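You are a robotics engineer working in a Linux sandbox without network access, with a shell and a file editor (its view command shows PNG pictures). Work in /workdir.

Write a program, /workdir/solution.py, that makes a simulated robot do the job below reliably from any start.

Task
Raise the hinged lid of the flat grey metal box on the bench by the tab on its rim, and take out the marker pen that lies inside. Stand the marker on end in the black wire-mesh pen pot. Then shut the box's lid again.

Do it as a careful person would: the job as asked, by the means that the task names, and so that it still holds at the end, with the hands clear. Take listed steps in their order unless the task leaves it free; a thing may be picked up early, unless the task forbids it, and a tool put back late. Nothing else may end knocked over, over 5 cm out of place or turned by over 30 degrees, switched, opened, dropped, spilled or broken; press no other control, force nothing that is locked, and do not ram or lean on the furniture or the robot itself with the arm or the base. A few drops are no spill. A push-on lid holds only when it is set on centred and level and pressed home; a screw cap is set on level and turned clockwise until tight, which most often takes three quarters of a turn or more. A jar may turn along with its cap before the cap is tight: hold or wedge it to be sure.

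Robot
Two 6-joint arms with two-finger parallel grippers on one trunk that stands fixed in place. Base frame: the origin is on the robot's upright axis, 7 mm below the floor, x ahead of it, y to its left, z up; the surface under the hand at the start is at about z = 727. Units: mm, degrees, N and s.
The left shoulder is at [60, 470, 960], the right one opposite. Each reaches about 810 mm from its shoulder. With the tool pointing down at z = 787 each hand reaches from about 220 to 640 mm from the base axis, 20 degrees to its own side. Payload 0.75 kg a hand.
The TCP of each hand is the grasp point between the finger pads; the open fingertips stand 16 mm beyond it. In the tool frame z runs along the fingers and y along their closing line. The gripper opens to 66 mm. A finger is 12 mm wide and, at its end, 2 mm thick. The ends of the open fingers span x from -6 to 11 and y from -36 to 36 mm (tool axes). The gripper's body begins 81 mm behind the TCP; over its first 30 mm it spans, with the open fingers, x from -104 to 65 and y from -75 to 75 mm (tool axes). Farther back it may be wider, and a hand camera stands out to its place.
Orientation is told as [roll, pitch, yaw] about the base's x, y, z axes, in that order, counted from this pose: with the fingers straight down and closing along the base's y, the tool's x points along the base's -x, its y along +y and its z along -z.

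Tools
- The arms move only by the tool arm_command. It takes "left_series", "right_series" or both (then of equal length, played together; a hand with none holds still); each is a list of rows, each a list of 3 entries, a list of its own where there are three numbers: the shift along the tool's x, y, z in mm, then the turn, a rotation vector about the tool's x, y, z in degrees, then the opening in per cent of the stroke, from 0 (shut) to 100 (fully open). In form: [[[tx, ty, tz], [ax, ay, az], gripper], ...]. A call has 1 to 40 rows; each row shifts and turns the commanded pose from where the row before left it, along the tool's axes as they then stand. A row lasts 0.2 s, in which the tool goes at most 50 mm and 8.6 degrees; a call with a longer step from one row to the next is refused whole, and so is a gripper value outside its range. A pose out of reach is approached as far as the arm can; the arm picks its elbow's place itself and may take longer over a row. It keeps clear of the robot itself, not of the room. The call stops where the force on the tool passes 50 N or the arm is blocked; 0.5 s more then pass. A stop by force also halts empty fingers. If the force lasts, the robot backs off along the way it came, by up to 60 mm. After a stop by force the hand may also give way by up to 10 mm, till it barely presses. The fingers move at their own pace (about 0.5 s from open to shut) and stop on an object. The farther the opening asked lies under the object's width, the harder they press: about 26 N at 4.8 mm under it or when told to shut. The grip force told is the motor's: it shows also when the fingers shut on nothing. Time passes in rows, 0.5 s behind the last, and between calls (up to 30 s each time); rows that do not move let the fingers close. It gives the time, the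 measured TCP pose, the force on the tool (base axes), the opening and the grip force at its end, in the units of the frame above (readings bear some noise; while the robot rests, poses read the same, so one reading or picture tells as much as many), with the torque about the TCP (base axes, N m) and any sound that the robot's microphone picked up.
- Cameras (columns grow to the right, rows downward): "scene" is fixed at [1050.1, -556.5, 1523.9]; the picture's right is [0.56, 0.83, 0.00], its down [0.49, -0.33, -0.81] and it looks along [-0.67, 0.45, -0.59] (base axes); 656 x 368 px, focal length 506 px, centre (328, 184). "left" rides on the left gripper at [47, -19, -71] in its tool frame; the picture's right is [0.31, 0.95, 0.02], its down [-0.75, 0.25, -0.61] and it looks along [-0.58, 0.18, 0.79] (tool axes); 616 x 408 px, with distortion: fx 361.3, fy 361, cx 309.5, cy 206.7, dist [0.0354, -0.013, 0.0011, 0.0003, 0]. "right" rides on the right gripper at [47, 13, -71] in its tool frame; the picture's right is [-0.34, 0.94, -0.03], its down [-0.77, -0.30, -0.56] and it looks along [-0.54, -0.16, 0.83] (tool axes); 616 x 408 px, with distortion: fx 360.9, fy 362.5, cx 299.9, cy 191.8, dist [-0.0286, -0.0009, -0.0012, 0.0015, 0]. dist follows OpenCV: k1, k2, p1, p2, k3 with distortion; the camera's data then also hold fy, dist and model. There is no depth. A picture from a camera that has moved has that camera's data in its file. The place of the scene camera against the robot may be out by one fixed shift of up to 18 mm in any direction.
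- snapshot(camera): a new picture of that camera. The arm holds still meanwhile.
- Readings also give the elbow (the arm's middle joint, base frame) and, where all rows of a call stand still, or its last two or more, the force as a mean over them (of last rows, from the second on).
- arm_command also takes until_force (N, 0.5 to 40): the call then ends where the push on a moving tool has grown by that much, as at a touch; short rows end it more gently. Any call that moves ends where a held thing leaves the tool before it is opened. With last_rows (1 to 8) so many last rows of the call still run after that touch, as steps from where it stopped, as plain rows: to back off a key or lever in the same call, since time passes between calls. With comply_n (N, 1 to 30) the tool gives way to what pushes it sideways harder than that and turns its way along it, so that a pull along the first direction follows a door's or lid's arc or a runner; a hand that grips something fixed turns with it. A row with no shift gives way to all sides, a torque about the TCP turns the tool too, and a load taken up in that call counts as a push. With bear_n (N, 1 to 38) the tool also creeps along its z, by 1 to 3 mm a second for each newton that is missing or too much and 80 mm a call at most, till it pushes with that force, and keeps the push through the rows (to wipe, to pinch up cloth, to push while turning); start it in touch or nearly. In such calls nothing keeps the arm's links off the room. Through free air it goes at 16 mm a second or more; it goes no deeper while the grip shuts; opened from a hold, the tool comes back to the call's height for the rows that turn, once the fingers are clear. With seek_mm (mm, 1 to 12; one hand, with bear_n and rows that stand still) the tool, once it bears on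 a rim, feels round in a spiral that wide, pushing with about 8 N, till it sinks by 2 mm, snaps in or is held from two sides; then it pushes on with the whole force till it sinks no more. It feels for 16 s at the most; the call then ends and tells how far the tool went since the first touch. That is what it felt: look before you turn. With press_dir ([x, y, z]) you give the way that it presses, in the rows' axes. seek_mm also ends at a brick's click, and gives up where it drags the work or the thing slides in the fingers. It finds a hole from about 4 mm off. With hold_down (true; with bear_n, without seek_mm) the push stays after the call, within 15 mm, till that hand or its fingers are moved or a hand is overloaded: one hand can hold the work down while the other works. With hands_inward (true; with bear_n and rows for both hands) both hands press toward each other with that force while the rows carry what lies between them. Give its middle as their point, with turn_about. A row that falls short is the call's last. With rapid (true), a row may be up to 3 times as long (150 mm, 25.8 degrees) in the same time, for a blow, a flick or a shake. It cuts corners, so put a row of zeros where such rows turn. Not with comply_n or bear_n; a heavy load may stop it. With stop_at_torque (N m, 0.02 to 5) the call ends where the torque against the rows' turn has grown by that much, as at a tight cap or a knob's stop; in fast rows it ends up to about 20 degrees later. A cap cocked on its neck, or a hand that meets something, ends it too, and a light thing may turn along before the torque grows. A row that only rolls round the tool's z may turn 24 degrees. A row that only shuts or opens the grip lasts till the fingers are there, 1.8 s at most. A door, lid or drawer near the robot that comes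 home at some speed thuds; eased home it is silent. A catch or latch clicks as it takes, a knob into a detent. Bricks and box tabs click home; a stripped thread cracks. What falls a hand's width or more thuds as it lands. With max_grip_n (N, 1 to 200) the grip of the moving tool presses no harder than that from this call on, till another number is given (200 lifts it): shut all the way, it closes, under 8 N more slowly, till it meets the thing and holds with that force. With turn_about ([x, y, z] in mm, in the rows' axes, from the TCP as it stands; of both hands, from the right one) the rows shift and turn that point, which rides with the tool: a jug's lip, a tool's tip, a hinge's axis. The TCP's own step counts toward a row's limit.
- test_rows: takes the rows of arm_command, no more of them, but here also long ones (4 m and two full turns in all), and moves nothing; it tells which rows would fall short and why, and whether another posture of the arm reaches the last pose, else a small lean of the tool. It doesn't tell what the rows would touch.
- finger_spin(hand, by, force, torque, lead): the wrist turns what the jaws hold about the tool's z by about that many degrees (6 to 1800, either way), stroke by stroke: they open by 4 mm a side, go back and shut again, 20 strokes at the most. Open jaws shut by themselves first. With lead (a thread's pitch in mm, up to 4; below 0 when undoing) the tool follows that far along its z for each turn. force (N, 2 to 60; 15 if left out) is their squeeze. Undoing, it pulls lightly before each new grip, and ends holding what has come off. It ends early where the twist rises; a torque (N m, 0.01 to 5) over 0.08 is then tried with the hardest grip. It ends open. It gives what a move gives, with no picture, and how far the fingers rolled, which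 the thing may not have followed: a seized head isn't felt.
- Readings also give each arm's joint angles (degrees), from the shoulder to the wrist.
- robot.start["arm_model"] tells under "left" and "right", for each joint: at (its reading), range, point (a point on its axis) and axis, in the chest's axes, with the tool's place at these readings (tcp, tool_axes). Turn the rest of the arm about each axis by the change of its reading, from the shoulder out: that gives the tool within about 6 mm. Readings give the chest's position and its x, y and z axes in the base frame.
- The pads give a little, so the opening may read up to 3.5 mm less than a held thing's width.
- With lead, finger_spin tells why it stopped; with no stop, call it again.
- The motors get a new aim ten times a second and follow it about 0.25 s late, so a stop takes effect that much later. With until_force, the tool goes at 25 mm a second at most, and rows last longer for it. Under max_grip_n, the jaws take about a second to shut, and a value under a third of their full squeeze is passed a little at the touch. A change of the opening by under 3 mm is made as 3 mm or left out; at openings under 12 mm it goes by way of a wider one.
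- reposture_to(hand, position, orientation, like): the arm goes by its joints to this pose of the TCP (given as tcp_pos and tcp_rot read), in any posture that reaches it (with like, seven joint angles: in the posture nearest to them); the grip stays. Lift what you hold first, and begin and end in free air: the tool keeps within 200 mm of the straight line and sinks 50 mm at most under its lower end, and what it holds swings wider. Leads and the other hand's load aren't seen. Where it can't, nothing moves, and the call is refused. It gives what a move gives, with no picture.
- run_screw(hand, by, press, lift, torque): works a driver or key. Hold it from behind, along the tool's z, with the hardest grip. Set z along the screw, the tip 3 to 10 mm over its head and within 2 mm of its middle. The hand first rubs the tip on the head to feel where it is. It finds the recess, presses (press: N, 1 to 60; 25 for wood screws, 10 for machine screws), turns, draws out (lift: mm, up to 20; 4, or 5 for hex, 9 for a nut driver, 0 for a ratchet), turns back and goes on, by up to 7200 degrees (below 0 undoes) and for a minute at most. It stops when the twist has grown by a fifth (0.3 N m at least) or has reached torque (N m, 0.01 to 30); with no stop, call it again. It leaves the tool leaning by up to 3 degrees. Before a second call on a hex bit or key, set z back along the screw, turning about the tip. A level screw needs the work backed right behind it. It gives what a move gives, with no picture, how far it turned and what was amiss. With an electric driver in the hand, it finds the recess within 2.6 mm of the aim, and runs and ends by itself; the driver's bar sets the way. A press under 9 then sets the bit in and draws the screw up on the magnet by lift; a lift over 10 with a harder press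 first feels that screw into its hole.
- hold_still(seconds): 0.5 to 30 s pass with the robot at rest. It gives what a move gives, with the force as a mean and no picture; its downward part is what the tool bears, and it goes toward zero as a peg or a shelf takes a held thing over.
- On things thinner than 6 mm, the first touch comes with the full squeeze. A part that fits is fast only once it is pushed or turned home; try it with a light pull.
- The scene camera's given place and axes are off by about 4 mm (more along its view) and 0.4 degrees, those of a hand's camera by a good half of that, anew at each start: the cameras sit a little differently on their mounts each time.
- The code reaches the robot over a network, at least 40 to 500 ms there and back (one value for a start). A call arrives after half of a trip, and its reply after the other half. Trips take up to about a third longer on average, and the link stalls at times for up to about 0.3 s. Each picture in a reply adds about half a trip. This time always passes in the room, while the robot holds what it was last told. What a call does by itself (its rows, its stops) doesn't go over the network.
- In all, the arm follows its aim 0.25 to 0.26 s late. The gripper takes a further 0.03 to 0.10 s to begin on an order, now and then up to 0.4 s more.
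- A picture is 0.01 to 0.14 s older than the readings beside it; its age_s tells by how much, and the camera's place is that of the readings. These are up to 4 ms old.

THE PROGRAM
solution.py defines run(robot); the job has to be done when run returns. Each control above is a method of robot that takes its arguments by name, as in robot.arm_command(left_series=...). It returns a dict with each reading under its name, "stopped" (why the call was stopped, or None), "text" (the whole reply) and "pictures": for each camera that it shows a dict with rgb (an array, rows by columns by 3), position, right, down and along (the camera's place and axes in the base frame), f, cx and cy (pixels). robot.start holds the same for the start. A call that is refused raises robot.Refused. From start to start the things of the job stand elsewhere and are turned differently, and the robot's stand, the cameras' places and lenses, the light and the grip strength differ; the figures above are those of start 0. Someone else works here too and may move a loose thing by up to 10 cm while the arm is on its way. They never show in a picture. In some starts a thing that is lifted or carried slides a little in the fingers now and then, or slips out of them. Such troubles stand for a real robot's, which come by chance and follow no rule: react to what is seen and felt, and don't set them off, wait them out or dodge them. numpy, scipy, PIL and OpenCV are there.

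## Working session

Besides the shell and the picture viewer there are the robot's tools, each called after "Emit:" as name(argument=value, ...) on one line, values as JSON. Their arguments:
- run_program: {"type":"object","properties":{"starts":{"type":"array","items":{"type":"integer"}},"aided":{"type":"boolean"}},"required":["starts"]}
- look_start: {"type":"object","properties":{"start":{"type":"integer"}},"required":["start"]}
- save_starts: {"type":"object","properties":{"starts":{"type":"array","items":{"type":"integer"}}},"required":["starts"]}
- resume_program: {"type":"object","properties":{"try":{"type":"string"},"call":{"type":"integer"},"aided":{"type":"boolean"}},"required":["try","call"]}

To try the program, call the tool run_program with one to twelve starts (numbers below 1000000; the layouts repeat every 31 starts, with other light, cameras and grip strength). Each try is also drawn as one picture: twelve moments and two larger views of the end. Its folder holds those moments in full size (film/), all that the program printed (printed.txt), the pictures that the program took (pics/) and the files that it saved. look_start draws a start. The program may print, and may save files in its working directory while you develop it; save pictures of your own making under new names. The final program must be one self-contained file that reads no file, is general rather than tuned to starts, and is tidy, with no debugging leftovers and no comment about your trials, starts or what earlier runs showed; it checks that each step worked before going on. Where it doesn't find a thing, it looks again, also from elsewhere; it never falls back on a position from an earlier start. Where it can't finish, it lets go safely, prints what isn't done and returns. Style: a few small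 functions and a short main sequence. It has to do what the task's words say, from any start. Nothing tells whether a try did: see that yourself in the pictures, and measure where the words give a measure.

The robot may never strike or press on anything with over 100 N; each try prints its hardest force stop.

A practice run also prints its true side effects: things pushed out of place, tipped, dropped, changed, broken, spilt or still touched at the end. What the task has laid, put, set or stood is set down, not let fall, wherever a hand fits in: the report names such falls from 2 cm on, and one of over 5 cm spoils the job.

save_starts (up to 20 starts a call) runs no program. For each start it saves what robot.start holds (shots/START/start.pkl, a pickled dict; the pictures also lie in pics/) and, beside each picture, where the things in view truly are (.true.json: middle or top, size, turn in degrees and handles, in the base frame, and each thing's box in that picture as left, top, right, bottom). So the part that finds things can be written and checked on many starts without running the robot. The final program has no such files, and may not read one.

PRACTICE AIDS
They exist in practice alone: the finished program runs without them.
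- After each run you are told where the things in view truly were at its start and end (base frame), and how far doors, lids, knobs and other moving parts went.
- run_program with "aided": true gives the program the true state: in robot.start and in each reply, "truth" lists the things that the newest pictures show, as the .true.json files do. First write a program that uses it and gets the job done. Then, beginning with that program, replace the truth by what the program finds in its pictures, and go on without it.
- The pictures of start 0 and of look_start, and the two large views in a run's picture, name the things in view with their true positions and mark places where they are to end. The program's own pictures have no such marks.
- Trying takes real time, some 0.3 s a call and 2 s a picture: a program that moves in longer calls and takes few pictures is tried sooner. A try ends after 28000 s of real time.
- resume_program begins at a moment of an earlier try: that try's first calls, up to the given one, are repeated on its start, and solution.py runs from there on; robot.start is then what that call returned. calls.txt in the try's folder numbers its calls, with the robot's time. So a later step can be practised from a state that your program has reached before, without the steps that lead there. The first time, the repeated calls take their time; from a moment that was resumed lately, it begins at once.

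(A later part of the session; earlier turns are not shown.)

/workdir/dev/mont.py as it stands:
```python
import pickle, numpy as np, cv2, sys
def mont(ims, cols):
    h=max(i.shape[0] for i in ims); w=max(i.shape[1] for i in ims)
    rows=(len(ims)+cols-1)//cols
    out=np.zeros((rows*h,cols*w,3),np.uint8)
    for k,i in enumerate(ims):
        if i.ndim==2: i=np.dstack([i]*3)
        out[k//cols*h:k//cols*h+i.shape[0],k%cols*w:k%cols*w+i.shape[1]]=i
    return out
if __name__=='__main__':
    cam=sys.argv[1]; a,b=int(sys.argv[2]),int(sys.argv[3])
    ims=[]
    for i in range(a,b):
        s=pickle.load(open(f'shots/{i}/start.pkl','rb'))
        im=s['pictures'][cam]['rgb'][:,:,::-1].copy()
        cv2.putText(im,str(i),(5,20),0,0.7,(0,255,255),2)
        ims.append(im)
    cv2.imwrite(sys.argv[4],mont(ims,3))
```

View /workdir/view/a.png

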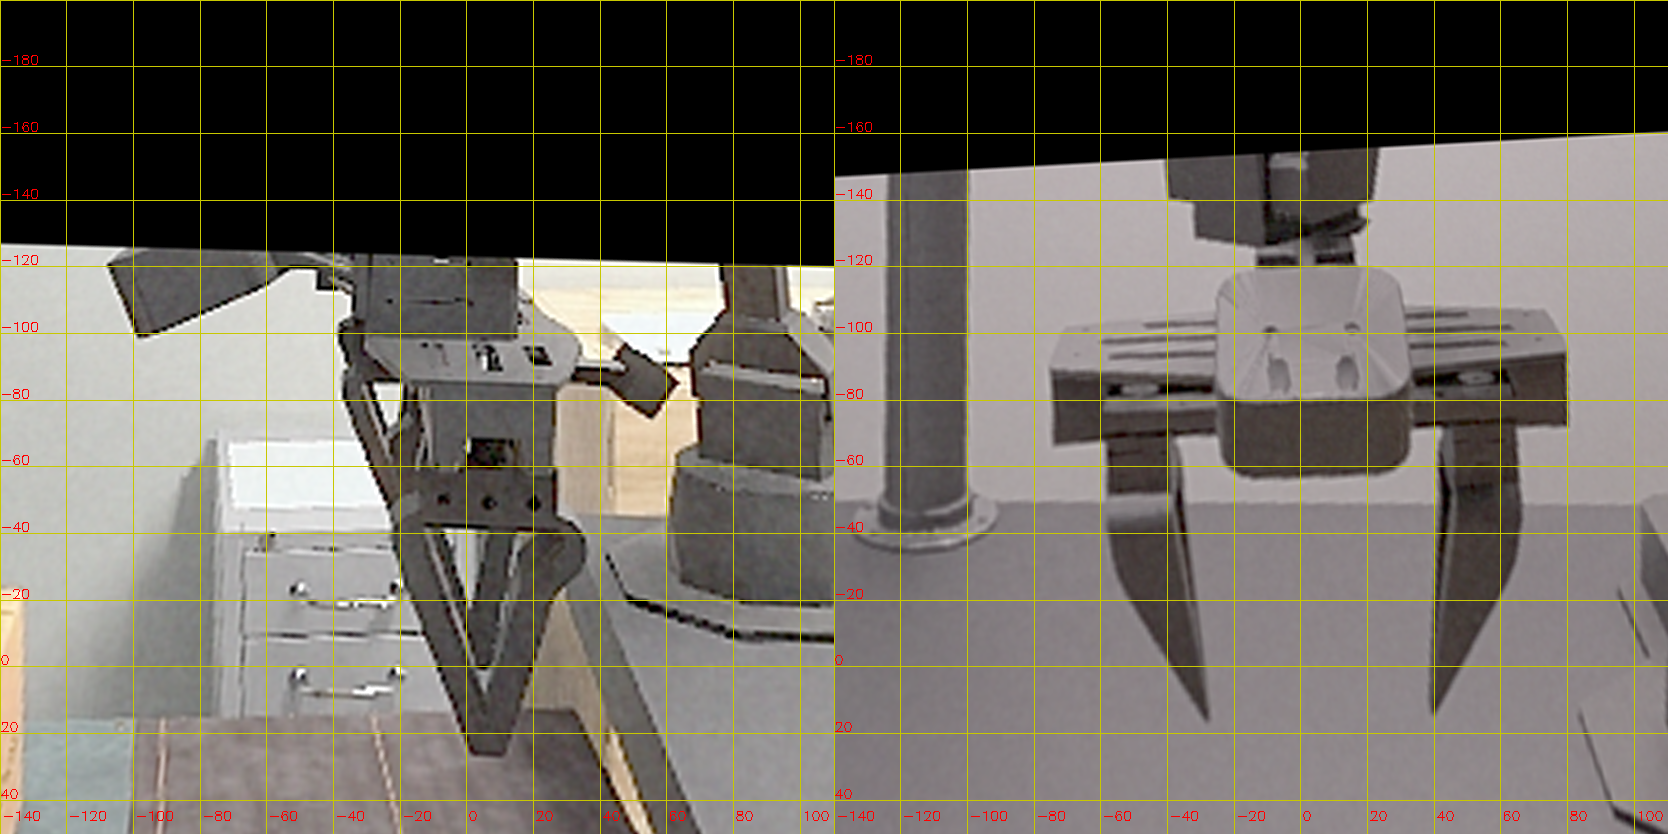

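```bash
cd /workdir; cat > dev/fits.py <<'E'
import sys,glob,cv2,numpy as np
sys.path.insert(0,'/workdir/dev')
from mont import mont
ds=sorted(glob.glob(f'/workdir/runs/{sys.argv[1]}' if sys.argv[1][0]!='/' else sys.argv[1]))
cols=int(sys.argv[3]) if len(sys.argv)>3 else 3
sc=float(sys.argv[4]) if len(sys.argv)>4 else 1
ims=[]
for d in ds:
    fs=sorted(glob.glob(d+'/fit*.jpg')); sel=sys.argv[2]
    fs=eval('fs['+sel+']') if ':' in sel else [fs[int(k)-(int(k)>0)] for k in sel.split(',') if abs(int(k))<=len(fs)]
    for f in fs:
        im=cv2.imread(f); im=cv2.resize(im,None,fx=sc,fy=sc,interpolation=cv2.INTER_AREA if sc<1 else cv2.INTER_CUBIC); cv2.putText(im,d.split('start')[-1]+' '+f[-7:-4],(5,15),0,0.5,(0,255,255),1); ims.append(im)
cv2.imwrite('/workdir/view/a.png',mont(ims,cols)); print(len(ims))
E
python3 dev/fits.py '006*' 6,7,8
```

```text
3
```

View /workdir/view/a.png

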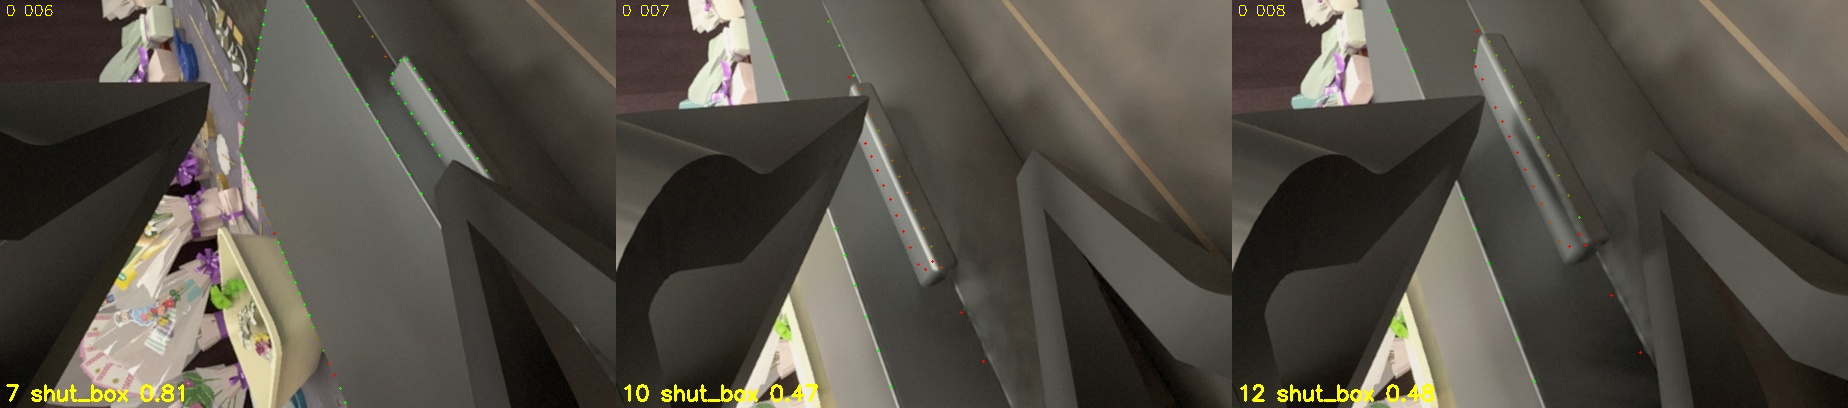

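```bash
cd /workdir && ls -la . src dev runs && cat src/a_geom.py src/b_shapes.py
```

```text
.:
total 64
drwxr-xr-x  9 agent agent  4096 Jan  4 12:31 .
drwxr-xr-x 22 root  root   4096 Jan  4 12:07 ..
drwxr-xr-x  2 agent agent  4096 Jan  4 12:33 dev
drwxr-xr-x  2 agent agent  4096 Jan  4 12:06 pics
drwxr-xr-x  8 agent agent  4096 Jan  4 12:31 runs
drwxr-xr-x 42 agent agent  4096 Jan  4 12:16 shots
-rw-r--r--  1 agent agent 25587 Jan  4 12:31 solution.py
drwxr-xr-x  2 agent agent  4096 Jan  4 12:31 src
drwxr-xr-x  3 agent agent  4096 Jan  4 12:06 start0
drwxr-xr-x  2 agent agent  4096 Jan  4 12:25 view

dev:
total 212636
drwxr-xr-x 2 agent agent      4096 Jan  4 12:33 .
drwxr-xr-x 9 agent agent      4096 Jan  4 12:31 ..
-rw-r--r-- 1 agent agent      1779 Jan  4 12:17 base0.py
-rw-r--r-- 1 agent agent 108792728 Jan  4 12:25 cal.pkl
-rw-r--r-- 1 agent agent 108839567 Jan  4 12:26 cal2.pkl
-rw-r--r-- 1 agent agent      2592 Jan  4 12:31 exp1.py
-rw-r--r-- 1 agent agent       769 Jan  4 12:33 fits.py
-rw-r--r-- 1 agent agent      4172 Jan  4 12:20 kin.py
-rw-r--r-- 1 agent agent       718 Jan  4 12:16 mont.py
-rw-r--r-- 1 agent agent       752 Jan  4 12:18 pics.py
-rw-r--r-- 1 agent agent       765 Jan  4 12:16 summ.py
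-rw-r--r-- 1 agent agent       616 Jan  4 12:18 t1.py
-rw-r--r-- 1 agent agent      1151 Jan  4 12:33 t10.py
-rw-r--r-- 1 agent agent      1529 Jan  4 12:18 t2.py
-rw-r--r-- 1 agent agent      1882 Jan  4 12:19 t3.py
-rw-r--r-- 1 agent agent       906 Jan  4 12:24 t4.py
-rw-r--r-- 1 agent agent      2234 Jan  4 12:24 t5.py
-rw-r--r-- 1 agent agent      1484 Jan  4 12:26 t6.py
-rw-r--r-- 1 agent agent      1810 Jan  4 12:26 t7.py
-rw-r--r-- 1 agent agent      2126 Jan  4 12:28 t8.py
-rw-r--r-- 1 agent agent       901 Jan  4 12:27 t9.py
-rw-r--r-- 1 agent agent      1017 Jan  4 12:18 util.py
-rw-r--r-- 1 agent agent      4389 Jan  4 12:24 vis0.py
-rw-r--r-- 1 agent agent      3018 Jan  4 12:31 wrap.py
-rw-r--r-- 1 agent agent       625 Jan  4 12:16 z.py

runs:
total 32
drwxr-xr-x 8 agent agent 4096 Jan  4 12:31 .
drwxr-xr-x 9 agent agent 4096 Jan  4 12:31 ..
drwxr-xr-x 4 agent agent 4096 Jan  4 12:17 003_start0
drwxr-xr-x 4 agent agent 4096 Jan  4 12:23 004_start0
drwxr-xr-x 4 agent agent 4096 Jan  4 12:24 004_start13
drwxr-xr-x 4 agent agent 4096 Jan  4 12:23 004_start7
drwxr-xr-x 4 agent agent 4096 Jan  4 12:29 005_start0
drwxr-xr-x 4 agent agent 4096 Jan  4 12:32 006_start0

src:
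total 36
drwxr-xr-x 2 agent agent 4096 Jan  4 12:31 .
drwxr-xr-x 9 agent agent 4096 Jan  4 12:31 ..
-rw-r--r-- 1 agent agent 2705 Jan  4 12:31 a_geom.py
-rw-r--r-- 1 agent agent 1362 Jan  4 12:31 b_shapes.py
-rw-r--r-- 1 agent agent 8706 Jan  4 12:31 c_vision.py
-rw-r--r-- 1 agent agent 7204 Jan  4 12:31 d_arm.py
"""Take the marker out of the lidded box, stand it in the pen pot and shut the box."""
from collections import namedtuple
from itertools import product

import cv2
import numpy as np
from numpy.linalg import inv, norm
from scipy.linalg import block_diag

# Nominal sizes in mm. The box's axes: x toward the hinge, y along it, z up from the bench.
BODY = (-84, -125, 0), (84, 125, 53)
LID = (-84, -125, 53.3), (84, 125, 79)
TAB = (-97.6, -34.5, 53.4), (-84, 34.5, 59.7)
HINGE = (86, 0, 53.3)
LID_OPEN = 105
POT_RADIUS, POT_HEIGHT = 40, 98
TRUNK = (-200, -620, 772), (175, 620, 835)
UP = np.array([0., 0., 1.])


class Failed(Exception):
    """A step could not be done."""


# ---------------------------------------------------------------- geometry

def pose(shift=(0, 0, 0), turn=(0, 0, 0), about=(0, 0, 0)):
    """Transform that turns (rotation vector, degrees) about a point and then shifts."""
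    T = np.eye(4)
    T[:3, :3] = cv2.Rodrigues(np.radians(np.array(turn, float)))[0]
    T[:3, 3] = np.add(shift, about) - T[:3, :3] @ about
    return T


def frame(origin, z, y):
    """Pose with the given z axis, and its y axis as near to y as can be."""
    T, x = pose(origin), unit(np.cross(y, z))
    T[:3, :3] = np.c_[x, np.cross(unit(z), x), unit(z)]
    return T


def turn_of(T):
    return np.degrees(cv2.Rodrigues(T[:3, :3])[0].ravel())


def apply(T, points):
    return np.asarray(points, float) @ T[:3, :3].T + T[:3, 3]


def unit(v):
    return np.asarray(v, float) / norm(v, axis=-1, keepdims=True)


def outline(corners, spacing):
    """Edge samples along a polyline; each is a point and a second one just beyond it."""
    samples, corners = [], np.array(corners, float)
    for a, b in zip(corners, corners[1:]):
        n = max(1, round(norm(b - a) / spacing))
        samples += [a + np.outer([t, t + 0.01], b - a) / n for t in np.arange(n) + 0.5]
    return np.array(samples)


def rim(block, level, spacing):
    """Edge samples round the bottom (level 0) or top (level 1) of a block."""
    (x0, y0, _), (x1, y1, _) = block
    z = block[level][2]
    return outline([(x0, y0, z), (x1, y0, z), (x1, y1, z), (x0, y1, z), (x0, y0, z)], spacing)


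def distance(points, block):
    """Signed distance of points from a block."""
    d = np.maximum(block[0] - points, points - block[1])
    return norm(np.maximum(d, 0), axis=-1) + np.minimum(d.max(-1), 0)


def hidden(points, eye, block):
    """Which points a block hides from the eye, or shows only at a grazing angle."""
    way = unit(eye - points) + 1e-9
    a, b = (np.subtract(block[0], 1) - points) / way, (np.add(block[1], 1) - points) / way
    return np.maximum(np.minimum(a, b).max(-1), 8) < np.maximum(a, b).min(-1)


# ---------------------------------------------------------------- shapes of the things

def box_pose(s):
    x, y, yaw = s['box']
    return pose((x, y, s['bench'][0]), (0, 0, yaw)) @ np.diag([*s['box size']] * 3 + [1])


def lid_pose(s, angle=None):
    return box_pose(s) @ pose(turn=(0, s['lid'][0] if angle is None else angle, 0), about=HINGE)


def box_blocks(s):
    return [(box_pose(s), BODY), (lid_pose(s), LID), (lid_pose(s), TAB)]


LID_EDGES = np.concatenate([rim(LID, 1, 9), rim(LID, 0, 14), rim(TAB, 1, 6)])
BODY_EDGES = rim(BODY, 1, 9)


def shut_box(s):
    return apply(lid_pose(s), LID_EDGES)


def open_box(s):
    return np.concatenate([shut_box(s), apply(box_pose(s), BODY_EDGES)])


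def finger(sign, width, length, margin=0):
    """Corners of a finger in tool axes: four at its tip, and four so far behind it."""
    return np.array([[(x, sign * (width / 2 + y), 16 - back)
                      for x in (-3 - 0.35 * back - margin, 7 + 0.19 * back + margin)
                      for y in (0.11 * back - margin, 1.7 + 0.48 * back + margin)]
                     for back in (-margin, length)])


def finger_edges(width):
    edges = []
    for sign in (-1, 1):
        tip, root = finger(sign, width, 36)
        edges += [outline([root[0], tip[0], tip[2], root[2]], 3), outline([tip[3], root[3]], 3)]
    return np.concatenate(edges)
```

```bash
cd /workdir && cat src/c_vision.py src/d_arm.py
```

```text
# ---------------------------------------------------------------- seeing

class View:
    """A picture with its lens, its edges by direction, and its camera's pose for a given state."""
    DIRECTIONS = 12

    def __init__(self, picture, camera):
        self.camera, self.rgb = camera, picture['rgb']
        self.focal = np.array([picture['f'], picture.get('fy', picture['f'])])
        self.centre = np.array([picture['cx'], picture['cy']])
        self.lens = picture.get('dist', np.zeros(5))
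        self.free = np.pad(np.ones(np.subtract(self.rgb.shape[:2], 6), np.uint8), 3)
        self.tone = cv2.GaussianBlur(np.log(self.rgb.astype(np.float32) + 25), (0, 0), 0.9)
        gx, gy = cv2.Sobel(self.tone, -1, 1, 0) / 8, cv2.Sobel(self.tone, -1, 0, 1) / 8
        self.slopes = np.dstack([(gx * gx).mean(2), (gx * gy).mean(2), (gy * gy).mean(2)])
        xx, xy, yy = cv2.split(cv2.GaussianBlur(self.slopes, (0, 0), 0.8))
        level = cv2.GaussianBlur(np.sqrt(xx + yy), (0, 0), 5) + 0.004
        self.edges = [(((yy - xx) * np.cos(a) - 2 * xy * np.sin(a) - 0.6 * (xx + yy)) / (1.6 * level ** 2))
                      .clip(0, 1).astype(np.float32)
                      for a in np.arange(self.DIRECTIONS) * 2 * np.pi / self.DIRECTIONS]
        self.spread = {}

    def project(self, points):
        """Pixels of points given in the camera's axes."""
        xy = points[..., :2] / np.maximum(points[..., 2:], 1)
        r2 = np.minimum((xy ** 2).sum(-1, keepdims=True), 2)
        k1, k2, p1, p2, _ = self.lens
        bent = xy * (1 + k1 * r2 + k2 * r2 ** 2 + 2 * xy.clip(-2, 2) @ [[p2], [p1]]) + r2 * [p2, p1]
        return bent * self.focal + self.centre

    def cover(self, points):
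        """Leave out what a convex body (camera's axes) covers."""
        cv2.fillConvexPoly(self.free, cv2.convexHull(self.project(points).astype(np.int32)), 0)

    def index(self, pixels):
        x, y = np.moveaxis(np.rint(pixels.clip(0, np.subtract(self.free.shape[::-1], 1))).astype(int), -1, 0)
        return y, x

    def support(self, samples, reach, unseen=0.3):
        """For each edge sample, how well (0 to 1) an edge of its direction shows within reach pixels."""
        if reach not in self.spread:
            disc = cv2.getStructuringElement(cv2.MORPH_ELLIPSE, (2 * reach + 1,) * 2)
            self.spread[reach] = np.array([cv2.GaussianBlur(cv2.dilate(e * self.free, disc), (0, 0), 0.6 * reach)
                                           for e in self.edges])
        pixels = self.project(samples)
        way = pixels[..., 1, :] - pixels[..., 0, :]
        kind = np.rint(np.arctan2(way[..., 1], way[..., 0]) * self.DIRECTIONS / np.pi).astype(int)
        y, x = self.index(pixels[..., 0, :])
        return np.where(self.free[y, x], self.spread[reach][kind % self.DIRECTIONS, y, x], unseen)

    def nearest_edges(self, samples, reach):
        """The edge pixel across each sample, and the edge's normal weighted by its trustworthiness."""
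        pixels, each = self.project(samples), np.arange(len(samples))
        normal = unit(pixels[:, 1] - pixels[:, 0] + 1e-9) @ [[0, 1], [-1, 0]]
        steps = np.arange(-reach, reach + 0.1, 0.25)
        line = (pixels[:, :1].clip(-99, 9999) + steps[:, None] * normal[:, None]).astype(np.float32)
        xx, xy, yy = cv2.split(cv2.remap(self.slopes, line, None, cv2.INTER_CUBIC))
        nx, ny = normal.T[:, :, None]
        strength = np.sqrt(np.maximum(5 * (xx * nx * nx + 2 * xy * nx * ny + yy * ny * ny) - 4 * (xx + yy), 0))
        best = (strength * np.exp(-0.7 * (steps / reach) ** 2)).argmax(1)
        usable = self.free[self.index(line)].all(1) & (np.abs(steps[best]) < reach)
        blur = 1 + 0.5 * self.focal[0] / np.maximum(samples[:, 0, 2], 30)
        return line[each, best], normal * (usable * np.minimum(strength[each, best] / 0.03, 1) / blur)[:, None]


Fit = namedtuple('Fit', 'score mean cov')


class World:
    """Gaussian belief about the things and about the errors of the arms and cameras."""

    def __init__(self):
        self.slots, self.mean, self.cov = {}, np.zeros(0), np.zeros((0, 0))
        self.random = np.random.default_rng(0)

    def assume(self, name, mean, spread):
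        """Set some values anew, independent of all that is known."""
        if name not in self.slots:
            self.slots[name] = slice(len(self.mean), len(self.mean) + len(spread))
            self.mean, self.cov = np.r_[self.mean, spread], block_diag(self.cov, np.diag(spread))
        slot = self.slots[name]
        self.mean[slot], self.cov[slot], self.cov[:, slot] = mean, 0, 0
        self.loosen(name, spread)

    def loosen(self, name, spread):
        self.cov[self.slots[name], self.slots[name]] += np.diag(np.square(spread))

    def state(self, values=None):
        return {name: (self.mean if values is None else values)[slot].copy() for name, slot in self.slots.items()}

    def fit(self, view, shape, occluders=box_blocks, tries=4000):
        """Match a shape's edges to a view: the belief that would follow, and the share of edges found."""
        self.assume('wobble', 0, [0.5] * 3 + [0.1] * 3)
        root = np.linalg.cholesky(self.cov + 1e-10 * np.eye(len(self.mean)))

        def seen(z):
            s = self.state(self.mean + root @ z)
            return apply(inv(view.camera(s)), shape(s))

        def linearise(z):
            s = self.state(self.mean + root @ z)
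            points, eye = shape(s)[:, 0], view.camera(s)[:3, 3]
            shown = np.ones(len(points), bool)
            for T, block in occluders(s):
                shown &= ~hidden(apply(inv(T), points), apply(inv(T), eye), block)
            samples = seen(z)
            return samples[shown], np.array([seen(z + e / 100) - samples for e in np.eye(len(z))])[:, shown] * 100

        fits = []
        for z in self.search(view, *linearise(np.zeros(len(root))), tries):
            for reach in (6, 3, 2):
                samples, slope = linearise(z)
                z, samples, information = self.refine(view, samples, slope, z, reach)
            found = view.support(samples, 1, np.nan)
            score = np.nansum(found) / max(np.isfinite(found).sum(), 25) - 0.004 * z @ z
            fits.append(Fit(score, self.mean + root @ z, root @ inv(information) @ root.T))
        return max(fits, key=lambda fit: fit.score)

    def search(self, view, samples, slope, tries):
        """Coarse to fine random search over the belief; gives the few best deviations from it."""
        thin = len(samples) // 120 + 1
        samples, slope = samples[::thin], slope[:, ::thin]
        moves = view.project(samples[:, 0] + slope[:, :, 0] / 100) - view.project(samples[:, 0])
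        moves = moves.clip(-2, 2).reshape(len(slope), -1) * 100 / np.sqrt(len(samples))
        modes, size, _ = np.linalg.svd(moves, full_matrices=False)
        modes, size = modes[:, :8], size[:8] + 1e-6
        slope = np.tensordot(modes.T, slope, 1)

        def rate(z, reach):
            return view.support(samples + np.tensordot(z, slope, 1), reach).mean(-1) - 0.004 * (z ** 2).sum(-1)

        z = self.random.normal(size=(tries, len(size))) * np.minimum(size / 4, 1.2)
        for reach, keep in ((10, 80), (5, 40), (3, 16), (1, 6)):
            z = z[np.argsort(-rate(z, reach))[:keep]]
            for _ in range(6):
                near = z[:, None] + self.random.normal(size=(keep, 16, len(size))) * np.minimum(reach / size, 1) / 2
                near[:, 0] = z
                z = near[np.arange(keep), rate(near, reach).argmax(1)]
        return z[np.argsort(-rate(z, 1))[:3]] @ modes.T

    @staticmethod
    def refine(view, samples, slope, z, reach):
        """Draw the samples onto the nearest edges by robust least squares."""
        edge, normal = view.nearest_edges(samples, reach)
        for _ in range(4):
            pixels = view.project(samples[:, 0])
            miss = ((pixels - edge) * normal).sum(-1)
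            J = ((view.project(samples[:, 0] + slope[:, :, 0] / 100) - pixels) * normal).sum(-1) * 100
            weighted = J / (1 + (2 * miss) ** 2)
            information = weighted @ J.T + np.eye(len(z))
            step = -np.linalg.solve(information, weighted @ miss + z)
            z, samples = z + step, samples + np.tensordot(step, slope, 1)
        return z, samples, information

    def accept(self, fit, least=0.5):
        if fit.score >= least:
            self.mean, self.cov = fit.mean, fit.cov
        return fit.score >= least


def camera_pose(picture):
    return frame(picture['position'], picture['along'], picture['down'])


def scene_view(picture):
    given = camera_pose(picture)
    return View(picture, lambda s: given @ pose(*s['scene camera'].reshape(2, 3)))


# ---------------------------------------------------------------- moving

HAND = np.array([*product((-30, 30), (-75, -25, 25, 75), (-81, -111)), *product((-104, -60), (-25, 25), (-90, -140)),
                 *product((62,), (-30, 30), (-68, -95)), *product((-35, 35), (-35, 35), (-160, -230))], float)


class Arm:
    """One arm. Poses are true ones: the joint errors in the belief are allowed for."""
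    JOINTS = [0, 1, 3, 4, 5, 6]
    PLAY = np.array([[-0.15, -1.1, -0.5, -0.2, -0.25, -0.25], [0.15, 0.6, 0.45, 0.2, 0.25, 0.25]])
    STROKE = 66

    def __init__(self, robot, world, side):
        self.robot, self.world, self.side = robot, world, side
        model = robot.start['arm_model'][side]
        self.zero, self.range, self.axes, points = (np.array(model[key])[self.JOINTS]
                                                    for key in ('at', 'range', 'axis', 'point'))
        self.points = points + robot.start['chest position']
        self.rest = pose(robot.start[side + '_tcp_pos'])
        self.rest[:3, :3] = frame((0, 0, 0), model['tool_axes'][2], model['tool_axes'][1])[:3, :3]
        self.mount = inv(self.rest) @ camera_pose(robot.start['pictures'][side])
        self.command, self.opening = self.rest, self.STROKE
        self.note(robot.start)
        world.assume(side + ' joints', 0, [1, 1, 1, 2, 2, 2.5])
        world.assume(side + ' sag', 0, [0, 0.4, 0.5, 0.6, 0.6, 0])
        world.assume(side + ' camera', 0, [2] * 3 + [0.3] * 3)

    def note(self, reply):
        self.joints = np.array(reply[self.side + '_joint angles'])[self.JOINTS]
        self.width = reply[self.side + '_grip_width']

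    def forward(self, q):
        """Tool pose and Jacobian (per degree) at these joint angles."""
        T, axes, points = np.eye(4), [], []
        for axis, point, angle in zip(self.axes, self.points, q - self.zero):
            axes.append(T[:3, :3] @ axis)
            points.append(apply(T, point))
            T = T @ pose(turn=axis * angle, about=point)
        T = T @ self.rest
        return T, np.hstack([np.radians(np.cross(axes, T[:3, 3] - points)), axes]).T

    def error(self, q, s):
        """By how much the links stand off the motors' angles."""
        return s[self.side + ' joints'] - s[self.side + ' sag'] * self.forward(q)[1][2] / 9

    def angles(self, s=None):
        return self.joints + self.error(self.joints, s or self.world.state())

    def tool(self):
        return self.forward(self.angles())[0]

    def solve(self, T, q):
        """Joint angles near q that reach T, or None. A straight wrist may miss the turn by a little."""
        weight = np.array([1, 1, 1, 2, 2, 2])
        for count in range(30):
            now, J = self.forward(q)
            miss, J = np.r_[T[:3, 3] - now[:3, 3], turn_of(T @ inv(now))] * weight, J * weight[:, None]
            if norm(miss[:3]) < 0.1 and norm(miss[3:]) < (0.2 if count < 4 else 3):
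                return q
            step = np.linalg.solve(J.T @ J + 0.1 * np.eye(6), J.T @ miss)
            q = (q + step / max(1, np.abs(step).max() / 25)).clip(self.range[:, 0] + 6, self.range[:, 1] - 6)
        return None

    def trace(self, poses, q=None):
        """Joint angles along a series of poses, or None."""
        path = [self.angles() if q is None else q]
        for T in poses:
            path.append(self.solve(T, path[-1]))
            if path[-1] is None:
                return None
        return path[1:]

    def drive(self, path, pace=40, **options):
        """Go through joint angles at pace mm a row, leading each joint by its play against friction."""
        s, q, rows = self.world.state(), self.joints, []
        now, J = self.forward(q)
        lead = np.r_[self.command[:3, 3] - now[:3, 3], turn_of(self.command @ inv(now))]
        lead = np.linalg.solve(J.T @ J + 0.01 * np.eye(6), J.T @ lead).clip(*(self.PLAY + [[-0.6], [0.6]]))
        for goal in path:
            goal = goal - self.error(goal, s)
            speed = max(np.abs(goal - q).max() / 6, *(max(norm(v[:3]) / pace, norm(v[3:]) / 6)
                                                      for v in (self.forward(p)[1] @ (goal - q) for p in (q, goal))))
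            count = int(speed) + 1
            for step in [(goal - q) / count] * count:
                q = q + step
                lead = (lead + 4 * step).clip(np.minimum(self.PLAY[0], lead), np.maximum(self.PLAY[1], lead))
                rows += self.rows_to(self.forward(q + lead)[0])
        return self.send(rows, **options)

    def rows_to(self, T):
        change, self.command = inv(self.command) @ T, T
        shift, turn = change[:3, 3], turn_of(change)
        n = int(max(norm(shift) / 49, norm(turn) / 8.4)) + 1
        return [[apply(pose(turn=-turn * k / n), shift / n).tolist(), (turn / n).tolist(),
                 100 * self.opening / self.STROKE] for k in range(n)]

    def send(self, rows, **options):
        """Play rows; tells whether all of them ran."""
        for first in range(0, len(rows), 40):
            reply = self.robot.arm_command(**{self.side + '_series': rows[first:first + 40]}, **options)
            self.note(reply)
            if reply['stopped'] or 'out of reach' in reply['text']:
                self.command = self.forward(self.joints)[0]
                return False
        return True

    def grip(self, opening, **options):
        self.opening = opening
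        self.send(self.rows_to(self.command) * 2, **options)

    def slide(self, T, pace=20, within=None):
        """Go straight to T; with within (mm), correct until the tool is that near."""
        for _ in range(5):
            path = self.trace(between(self.tool(), T))
            if path is None or not self.drive(path, pace):
                raise Failed(f'the {self.side} arm did not get through')
            if within is None or norm(self.tool()[:3, 3] - T[:3, 3]) < within:
                return

    def view(self, picture=None):
        """What the hand's camera shows now, less the fingers."""
        picture = picture or self.robot.snapshot(camera=self.side)['pictures'][self.side]
        q = self.joints

        def mount(s):
            return self.mount @ pose(*s[self.side + ' camera'].reshape(2, 3))

        def tool(s):
            return self.forward(q + self.error(q, s))[0] @ pose(*s['wobble'].reshape(2, 3))

        view = View(picture, lambda s: tool(s) @ mount(s))
        for sign in (-1, 1):
            view.cover(apply(inv(mount(self.world.state())), finger(sign, self.width, 60, 1).reshape(-1, 3)))
        return view

    def calibrate_camera(self):
        """Find where the camera sits from the look of the open fingers."""
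        edges = finger_edges(self.width)
        view = View(self.robot.start['pictures'][self.side],
                    lambda s: self.mount @ pose(*s[self.side + ' camera'].reshape(2, 3)))
        self.world.accept(self.world.fit(view, lambda s: edges, lambda s: []), 0.4)


def between(A, B):
    """Poses along the straight way from A to B."""
    shift, turn = B[:3, 3] - A[:3, 3], turn_of(B @ inv(A))
    n = int(max(norm(shift) / 15, norm(turn) / 5)) + 1
    return [pose(shift * k / n, turn * k / n, A[:3, 3]) @ A for k in range(1, n + 1)]
```

```bash
cd /workdir && cat dev/exp1.py dev/wrap.py dev/pics.py dev/fits.py dev/mont.py dev/util.py dev/summ.py
```

```text
HOME = np.array([15, -20, 95, 0, 90, 15.])

def look_pose(arm, target, way, distance, roll):
    cam = frame(np.array(target) - unit(way) * distance, way, [np.cos(np.radians(roll)), np.sin(np.radians(roll)), 0]) @ pose(turn=(-6, 0, 0))
    return cam @ inv(arm.mount)

def tab_hold(s, angle, gap=3):
    L = lid_pose(s, angle); B = box_pose(s)
    z = unit(B[:3, :3] @ [.36, -.79, -.5]); inward = unit(L[:3, 0])
    T = frame((0, 0, 0), z, np.cross(inward, z))
    T[:3, 3] = apply(L, (TAB[1][0] - gap, TAB[1][1] - 18, 56.5)) - apply(T, (-3 - .35 * 8, 0, 8))
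    return T

def run(robot):
    w = World()
    w.assume('wobble', 0, [0.5] * 3 + [0.1] * 3)
    L, R = Arm(robot, w, 'left'), Arm(robot, w, 'right')
    w.assume('scene camera', 0, [10] * 3 + [0.5] * 3)
    w.assume('bench', 722, [12]); w.assume('box size', 1, [0.06]); w.assume('lid', 0, [0.01]); w.assume('box', (410, 0, 0), [80, 130, 15])
    L.calibrate_camera(); R.calibrate_camera()
    w.accept(w.fit(scene_view(robot.start['pictures']['scene']), shut_box, tries=20000), .4)
    R.drive([HOME])
    for tgt, way, d, roll in [((0, 0, 79), (.25, -.3, -1), 380, -90), ((-40, 0, 79), (.5, -.4, -1), 260, -20)]:
        s = w.state()
        q = L.solve(look_pose(L, apply(box_pose(s), tgt), way, d, roll), L.angles()); dbg(q)
        L.drive([q]); w.accept(w.fit(L.view(), shut_box))
    T = pose((0, 0, 70)) @ tab_hold(w.state(), 0, 25)
    q = L.solve(T, np.array([55, 20, 120, 0, -20, 90.])); dbg(q)
    L.drive([q]); w.accept(w.fit(L.view(), shut_box))
    L.opening = 45
    L.slide(tab_hold(w.state(), 0, 22), within=2); w.accept(w.fit(L.view(), shut_box))
    L.slide(tab_hold(w.state(), 0), 5, within=1.5); w.accept(w.fit(L.view(), shut_box))
    robot.snapshot(camera='scene')
    L.grip(24)
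    a0 = 0
    for a in (20, 45, 70, 90, 103):
        L.drive(L.trace([tab_hold(w.state(), x) for x in np.linspace(a0, a, 7)[1:]]), 10); a0 = a
        dbg('miss', apply(inv(lid_pose(w.state(), a)), L.tool()[:3, 3]) - apply(inv(lid_pose(w.state(), a)), tab_hold(w.state(), a)[:3, 3]))
        L.view()
        if a in (20, 70):
            L.grip(50); robot.snapshot(camera='scene'); L.grip(24)
    L.grip(50)
    L.slide(tab_hold(w.state(), 103, 45)); L.view()
    w.assume('lid', 105, [3])
    for arm, tgt, way, d, roll in [(L, (0, 0, 30), (.4, -.3, -1), 360, -90), (R, (0, 0, 30), (.4, .4, -1), 360, 90)]:
        q = arm.solve(look_pose(arm, apply(box_pose(w.state()), tgt), way, d, roll), HOME); dbg(q)
        arm.drive([q]); w.accept(w.fit(arm.view(), open_box)); arm.drive([HOME])
    robot.snapshot(camera='scene')


# ---- development recorder
import pickle as _pickle, time as _time, traceback as _tb, os as _os
np.set_printoptions(suppress=True, linewidth=250, precision=1)
_OUT = _os.environ.get('DEVOUT', '.')
def dbg(*a):
    with open(_OUT + '/dbg.txt', 'a') as f: print(*a, file=f)
class _Rec:
    def __init__(s, robot): s._r = robot; s.start = robot.start; s.Refused = robot.Refused; s.log = [('start', {}, robot.start)]
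    def __getattr__(s, name):
        def call(**kw):
            r = getattr(s._r, name)(**kw); s.log.append((name, kw, r)); n = len(s.log) - 1
            note = [x for x in r['text'].split('\n') if not x.startswith(('left_', 'right_', 'chest', 'time_s', 'taken')) and 'allow a turn' not in x]
            if name == 'arm_command':
                side = 'left' if 'left_series' in kw else 'right'
                dbg(n, r['time_s'], side, len(kw[side + '_series']), 'p', r[side + '_tcp_pos'], 'q', np.delete(r[side + '_joint angles'], 2).round().astype(int).tolist(), 'F', np.round(r[side + '_ft_force']).astype(int).tolist(), 'w', r[side + '_grip_width'], r[side + '_finger_force'], *(['NOTE', note, r['stopped']] if note or r['stopped'] else []))
            elif note: dbg(n, name, note)
            if name == 'snapshot':
                for t in r.get('truth', []):
                    if 'marker' in t['name']: dbg('   T', {k: v for k, v in t.items() if k != 'box'})
                    if t['name'] == 'cash box lid': dbg('   T lid', t['now'], t['pivot'])
            return r
        return call
_run, _fit = run, World.fit
_REC = [None]; _N = [0]
def _fit2(self, view, shape, occluders=box_blocks, *a, **k):
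    t0 = _time.process_time(); fit = _fit(self, view, shape, occluders, *a, **k); s = self.state(fit.mean); n = len(_REC[0].log) - 1; _N[0] += 1
    dbg(n, 'FIT', _N[0], shape.__name__, '%.2f' % fit.score, *[f'{k}={s[k].round(3 if "size" in k else 1).tolist()}' for k in s if not k.startswith(('left', 'right', 'scene', 'wobble')) and (k == 'bench' or k.split()[0] in shape.__name__.replace('box', 'box lid'))], '%.1fs' % (_time.process_time() - t0))
    E = shape(s); eye = view.camera(s)[:3, 3]; shown = np.ones(len(E), bool)
    for T, block in occluders(s): shown &= ~hidden(apply(inv(T), E[:, 0]), apply(inv(T), eye), block)
    E = apply(inv(view.camera(s)), E[shown]); im = np.ascontiguousarray((255 * (view.rgb[:, :, ::-1] / 255.) ** .75).astype(np.uint8))
    for p, q in zip(view.project(E[:, 0]), view.support(E, 1, np.nan)):
        if np.isfinite(q): cv2.circle(im, tuple(int(v) for v in p.round()), 1, (0, int(255 * q), int(255 * (1 - q))), -1)
    cv2.putText(im, '%d %s %.2f' % (n, shape.__name__, fit.score), (5, im.shape[0] - 8), 0, .7, (0, 255, 255), 2)
    cv2.imwrite(_OUT + '/fit%03d.jpg' % _N[0], im)
    return fit
World.fit = _fit2
def run(robot):
    rec = _REC[0] = _Rec(robot)
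    try: _run(rec)
    except Exception: dbg(_tb.format_exc()); print(_tb.format_exc()[-400:])
    finally:
        if _OUT == '.': _pickle.dump(rec.log, open('log.pkl', 'wb'))
import sys,glob,cv2,numpy as np
sys.path.insert(0,'/workdir/dev')
from mont import mont
d=glob.glob(f'/workdir/runs/{sys.argv[1]}*')[0]
fs=sorted(glob.glob(d+'/pics/*.png'))
sel=sys.argv[2] if len(sys.argv)>2 else ':'
fs=eval('fs['+sel+']') if ':' in sel else [f for f in fs if any(k in f.split('/')[-1] for k in sel.split(','))]
cols=int(sys.argv[3]) if len(sys.argv)>3 else 3
sc=float(sys.argv[4]) if len(sys.argv)>4 else 1
ims=[]
for f in fs:
    im=cv2.imread(f); im=(255*(im/255.)**0.75).astype(np.uint8); im=cv2.resize(im,None,fx=sc,fy=sc,interpolation=cv2.INTER_AREA if sc<1 else cv2.INTER_CUBIC); cv2.putText(im,f.split('/')[-1][:-4],(5,15),0,0.5,(0,255,255),1); ims.append(im)
cv2.imwrite('/workdir/view/a.png',mont(ims,cols)); print(len(fs))
import sys,glob,cv2,numpy as np
sys.path.insert(0,'/workdir/dev')
from mont import mont
ds=sorted(glob.glob(f'/workdir/runs/{sys.argv[1]}' if sys.argv[1][0]!='/' else sys.argv[1]))
cols=int(sys.argv[3]) if len(sys.argv)>3 else 3
sc=float(sys.argv[4]) if len(sys.argv)>4 else 1
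ims=[]
for d in ds:
    fs=sorted(glob.glob(d+'/fit*.jpg')); sel=sys.argv[2]
    fs=eval('fs['+sel+']') if ':' in sel else [fs[int(k)-(int(k)>0)] for k in sel.split(',') if abs(int(k))<=len(fs)]
    for f in fs:
        im=cv2.imread(f); im=cv2.resize(im,None,fx=sc,fy=sc,interpolation=cv2.INTER_AREA if sc<1 else cv2.INTER_CUBIC); cv2.putText(im,d.split('start')[-1]+' '+f[-7:-4],(5,15),0,0.5,(0,255,255),1); ims.append(im)
cv2.imwrite('/workdir/view/a.png',mont(ims,cols)); print(len(ims))
import pickle, numpy as np, cv2, sys
def mont(ims, cols):
    h=max(i.shape[0] for i in ims); w=max(i.shape[1] for i in ims)
    rows=(len(ims)+cols-1)//cols
    out=np.zeros((rows*h,cols*w,3),np.uint8)
    for k,i in enumerate(ims):
        if i.ndim==2: i=np.dstack([i]*3)
        out[k//cols*h:k//cols*h+i.shape[0],k%cols*w:k%cols*w+i.shape[1]]=i
    return out
if __name__=='__main__':
    cam=sys.argv[1]; a,b=int(sys.argv[2]),int(sys.argv[3])
    ims=[]
    for i in range(a,b):
        s=pickle.load(open(f'shots/{i}/start.pkl','rb'))
        im=s['pictures'][cam]['rgb'][:,:,::-1].copy()
        cv2.putText(im,str(i),(5,20),0,0.7,(0,255,255),2)
        ims.append(im)
    cv2.imwrite(sys.argv[4],mont(ims,3))
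import sys,glob,cv2,pickle,json,numpy as np
sys.path.insert(0,'/workdir/dev')
from mont import mont
from scipy.spatial.transform import Rotation as Rot
np.set_printoptions(suppress=True,linewidth=200,precision=2)
def rundir(k): return glob.glob(f'/workdir/runs/{k}_*')[0]
def load(k): return pickle.load(open(rundir(k)+'/log.pkl','rb'))
def camRK(p):
    R=np.array([p['right'],p['down'],p['along']]); u,_,v=np.linalg.svd(R); R=u@v
    K=np.array([[p['f'],0,p['cx']],[0,p.get('fy',p['f']),p['cy']],[0,0,1]])
    return R,np.array(p['position'],float),K,np.array(p.get('dist',np.zeros(5)),float)
def proj(p,X,R=None,t=None):
    R0,t0,K,d=camRK(p); R=R0 if R is None else R; t=t0 if t is None else t
    Xc=(np.asarray(X,float).reshape(-1,3)-t)@R.T
    return cv2.projectPoints(Xc,np.zeros(3),np.zeros(3),K,d)[0].reshape(-1,2)
def bgr(p,g=0.75,s=1):
    im=np.ascontiguousarray((255*(p['rgb'][:,:,::-1]/255.)**g).astype(np.uint8))
    return im if s==1 else cv2.resize(im,None,fx=s,fy=s,interpolation=cv2.INTER_CUBIC)
import pickle, json, glob, numpy as np, cv2, sys
ids=sorted(int(p.split('/')[1]) for p in glob.glob('shots/*'))
for i in ids:
    s=pickle.load(open(f'shots/{i}/start.pkl','rb'))
    t=json.load(open(f'shots/{i}/pics/000_scene.true.json'))['things']
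    o=[]
    for x in t:
        if x['name']=='cash box lid': o.append(f"lid c{x['centre']} piv{x['pivot']} ax{x['axis'][:2]} now{x['now']} {x['shut_open']}")
        if x['name']=='cash box': o.append(f"box {x['centre']} {x['size']} yaw{x['yaw']} {x['foot_top_z']}")
        if x['name']=='pen pot' and 'centre' in x: o.append(f"pot {x['centre']} {x['size']}")
        if 'marker' in x['name']: o.append(str(x))
    print(i,' | '.join(o).replace('.0,',',').replace('.0]',']'), s['pictures']['scene']['position'])
```

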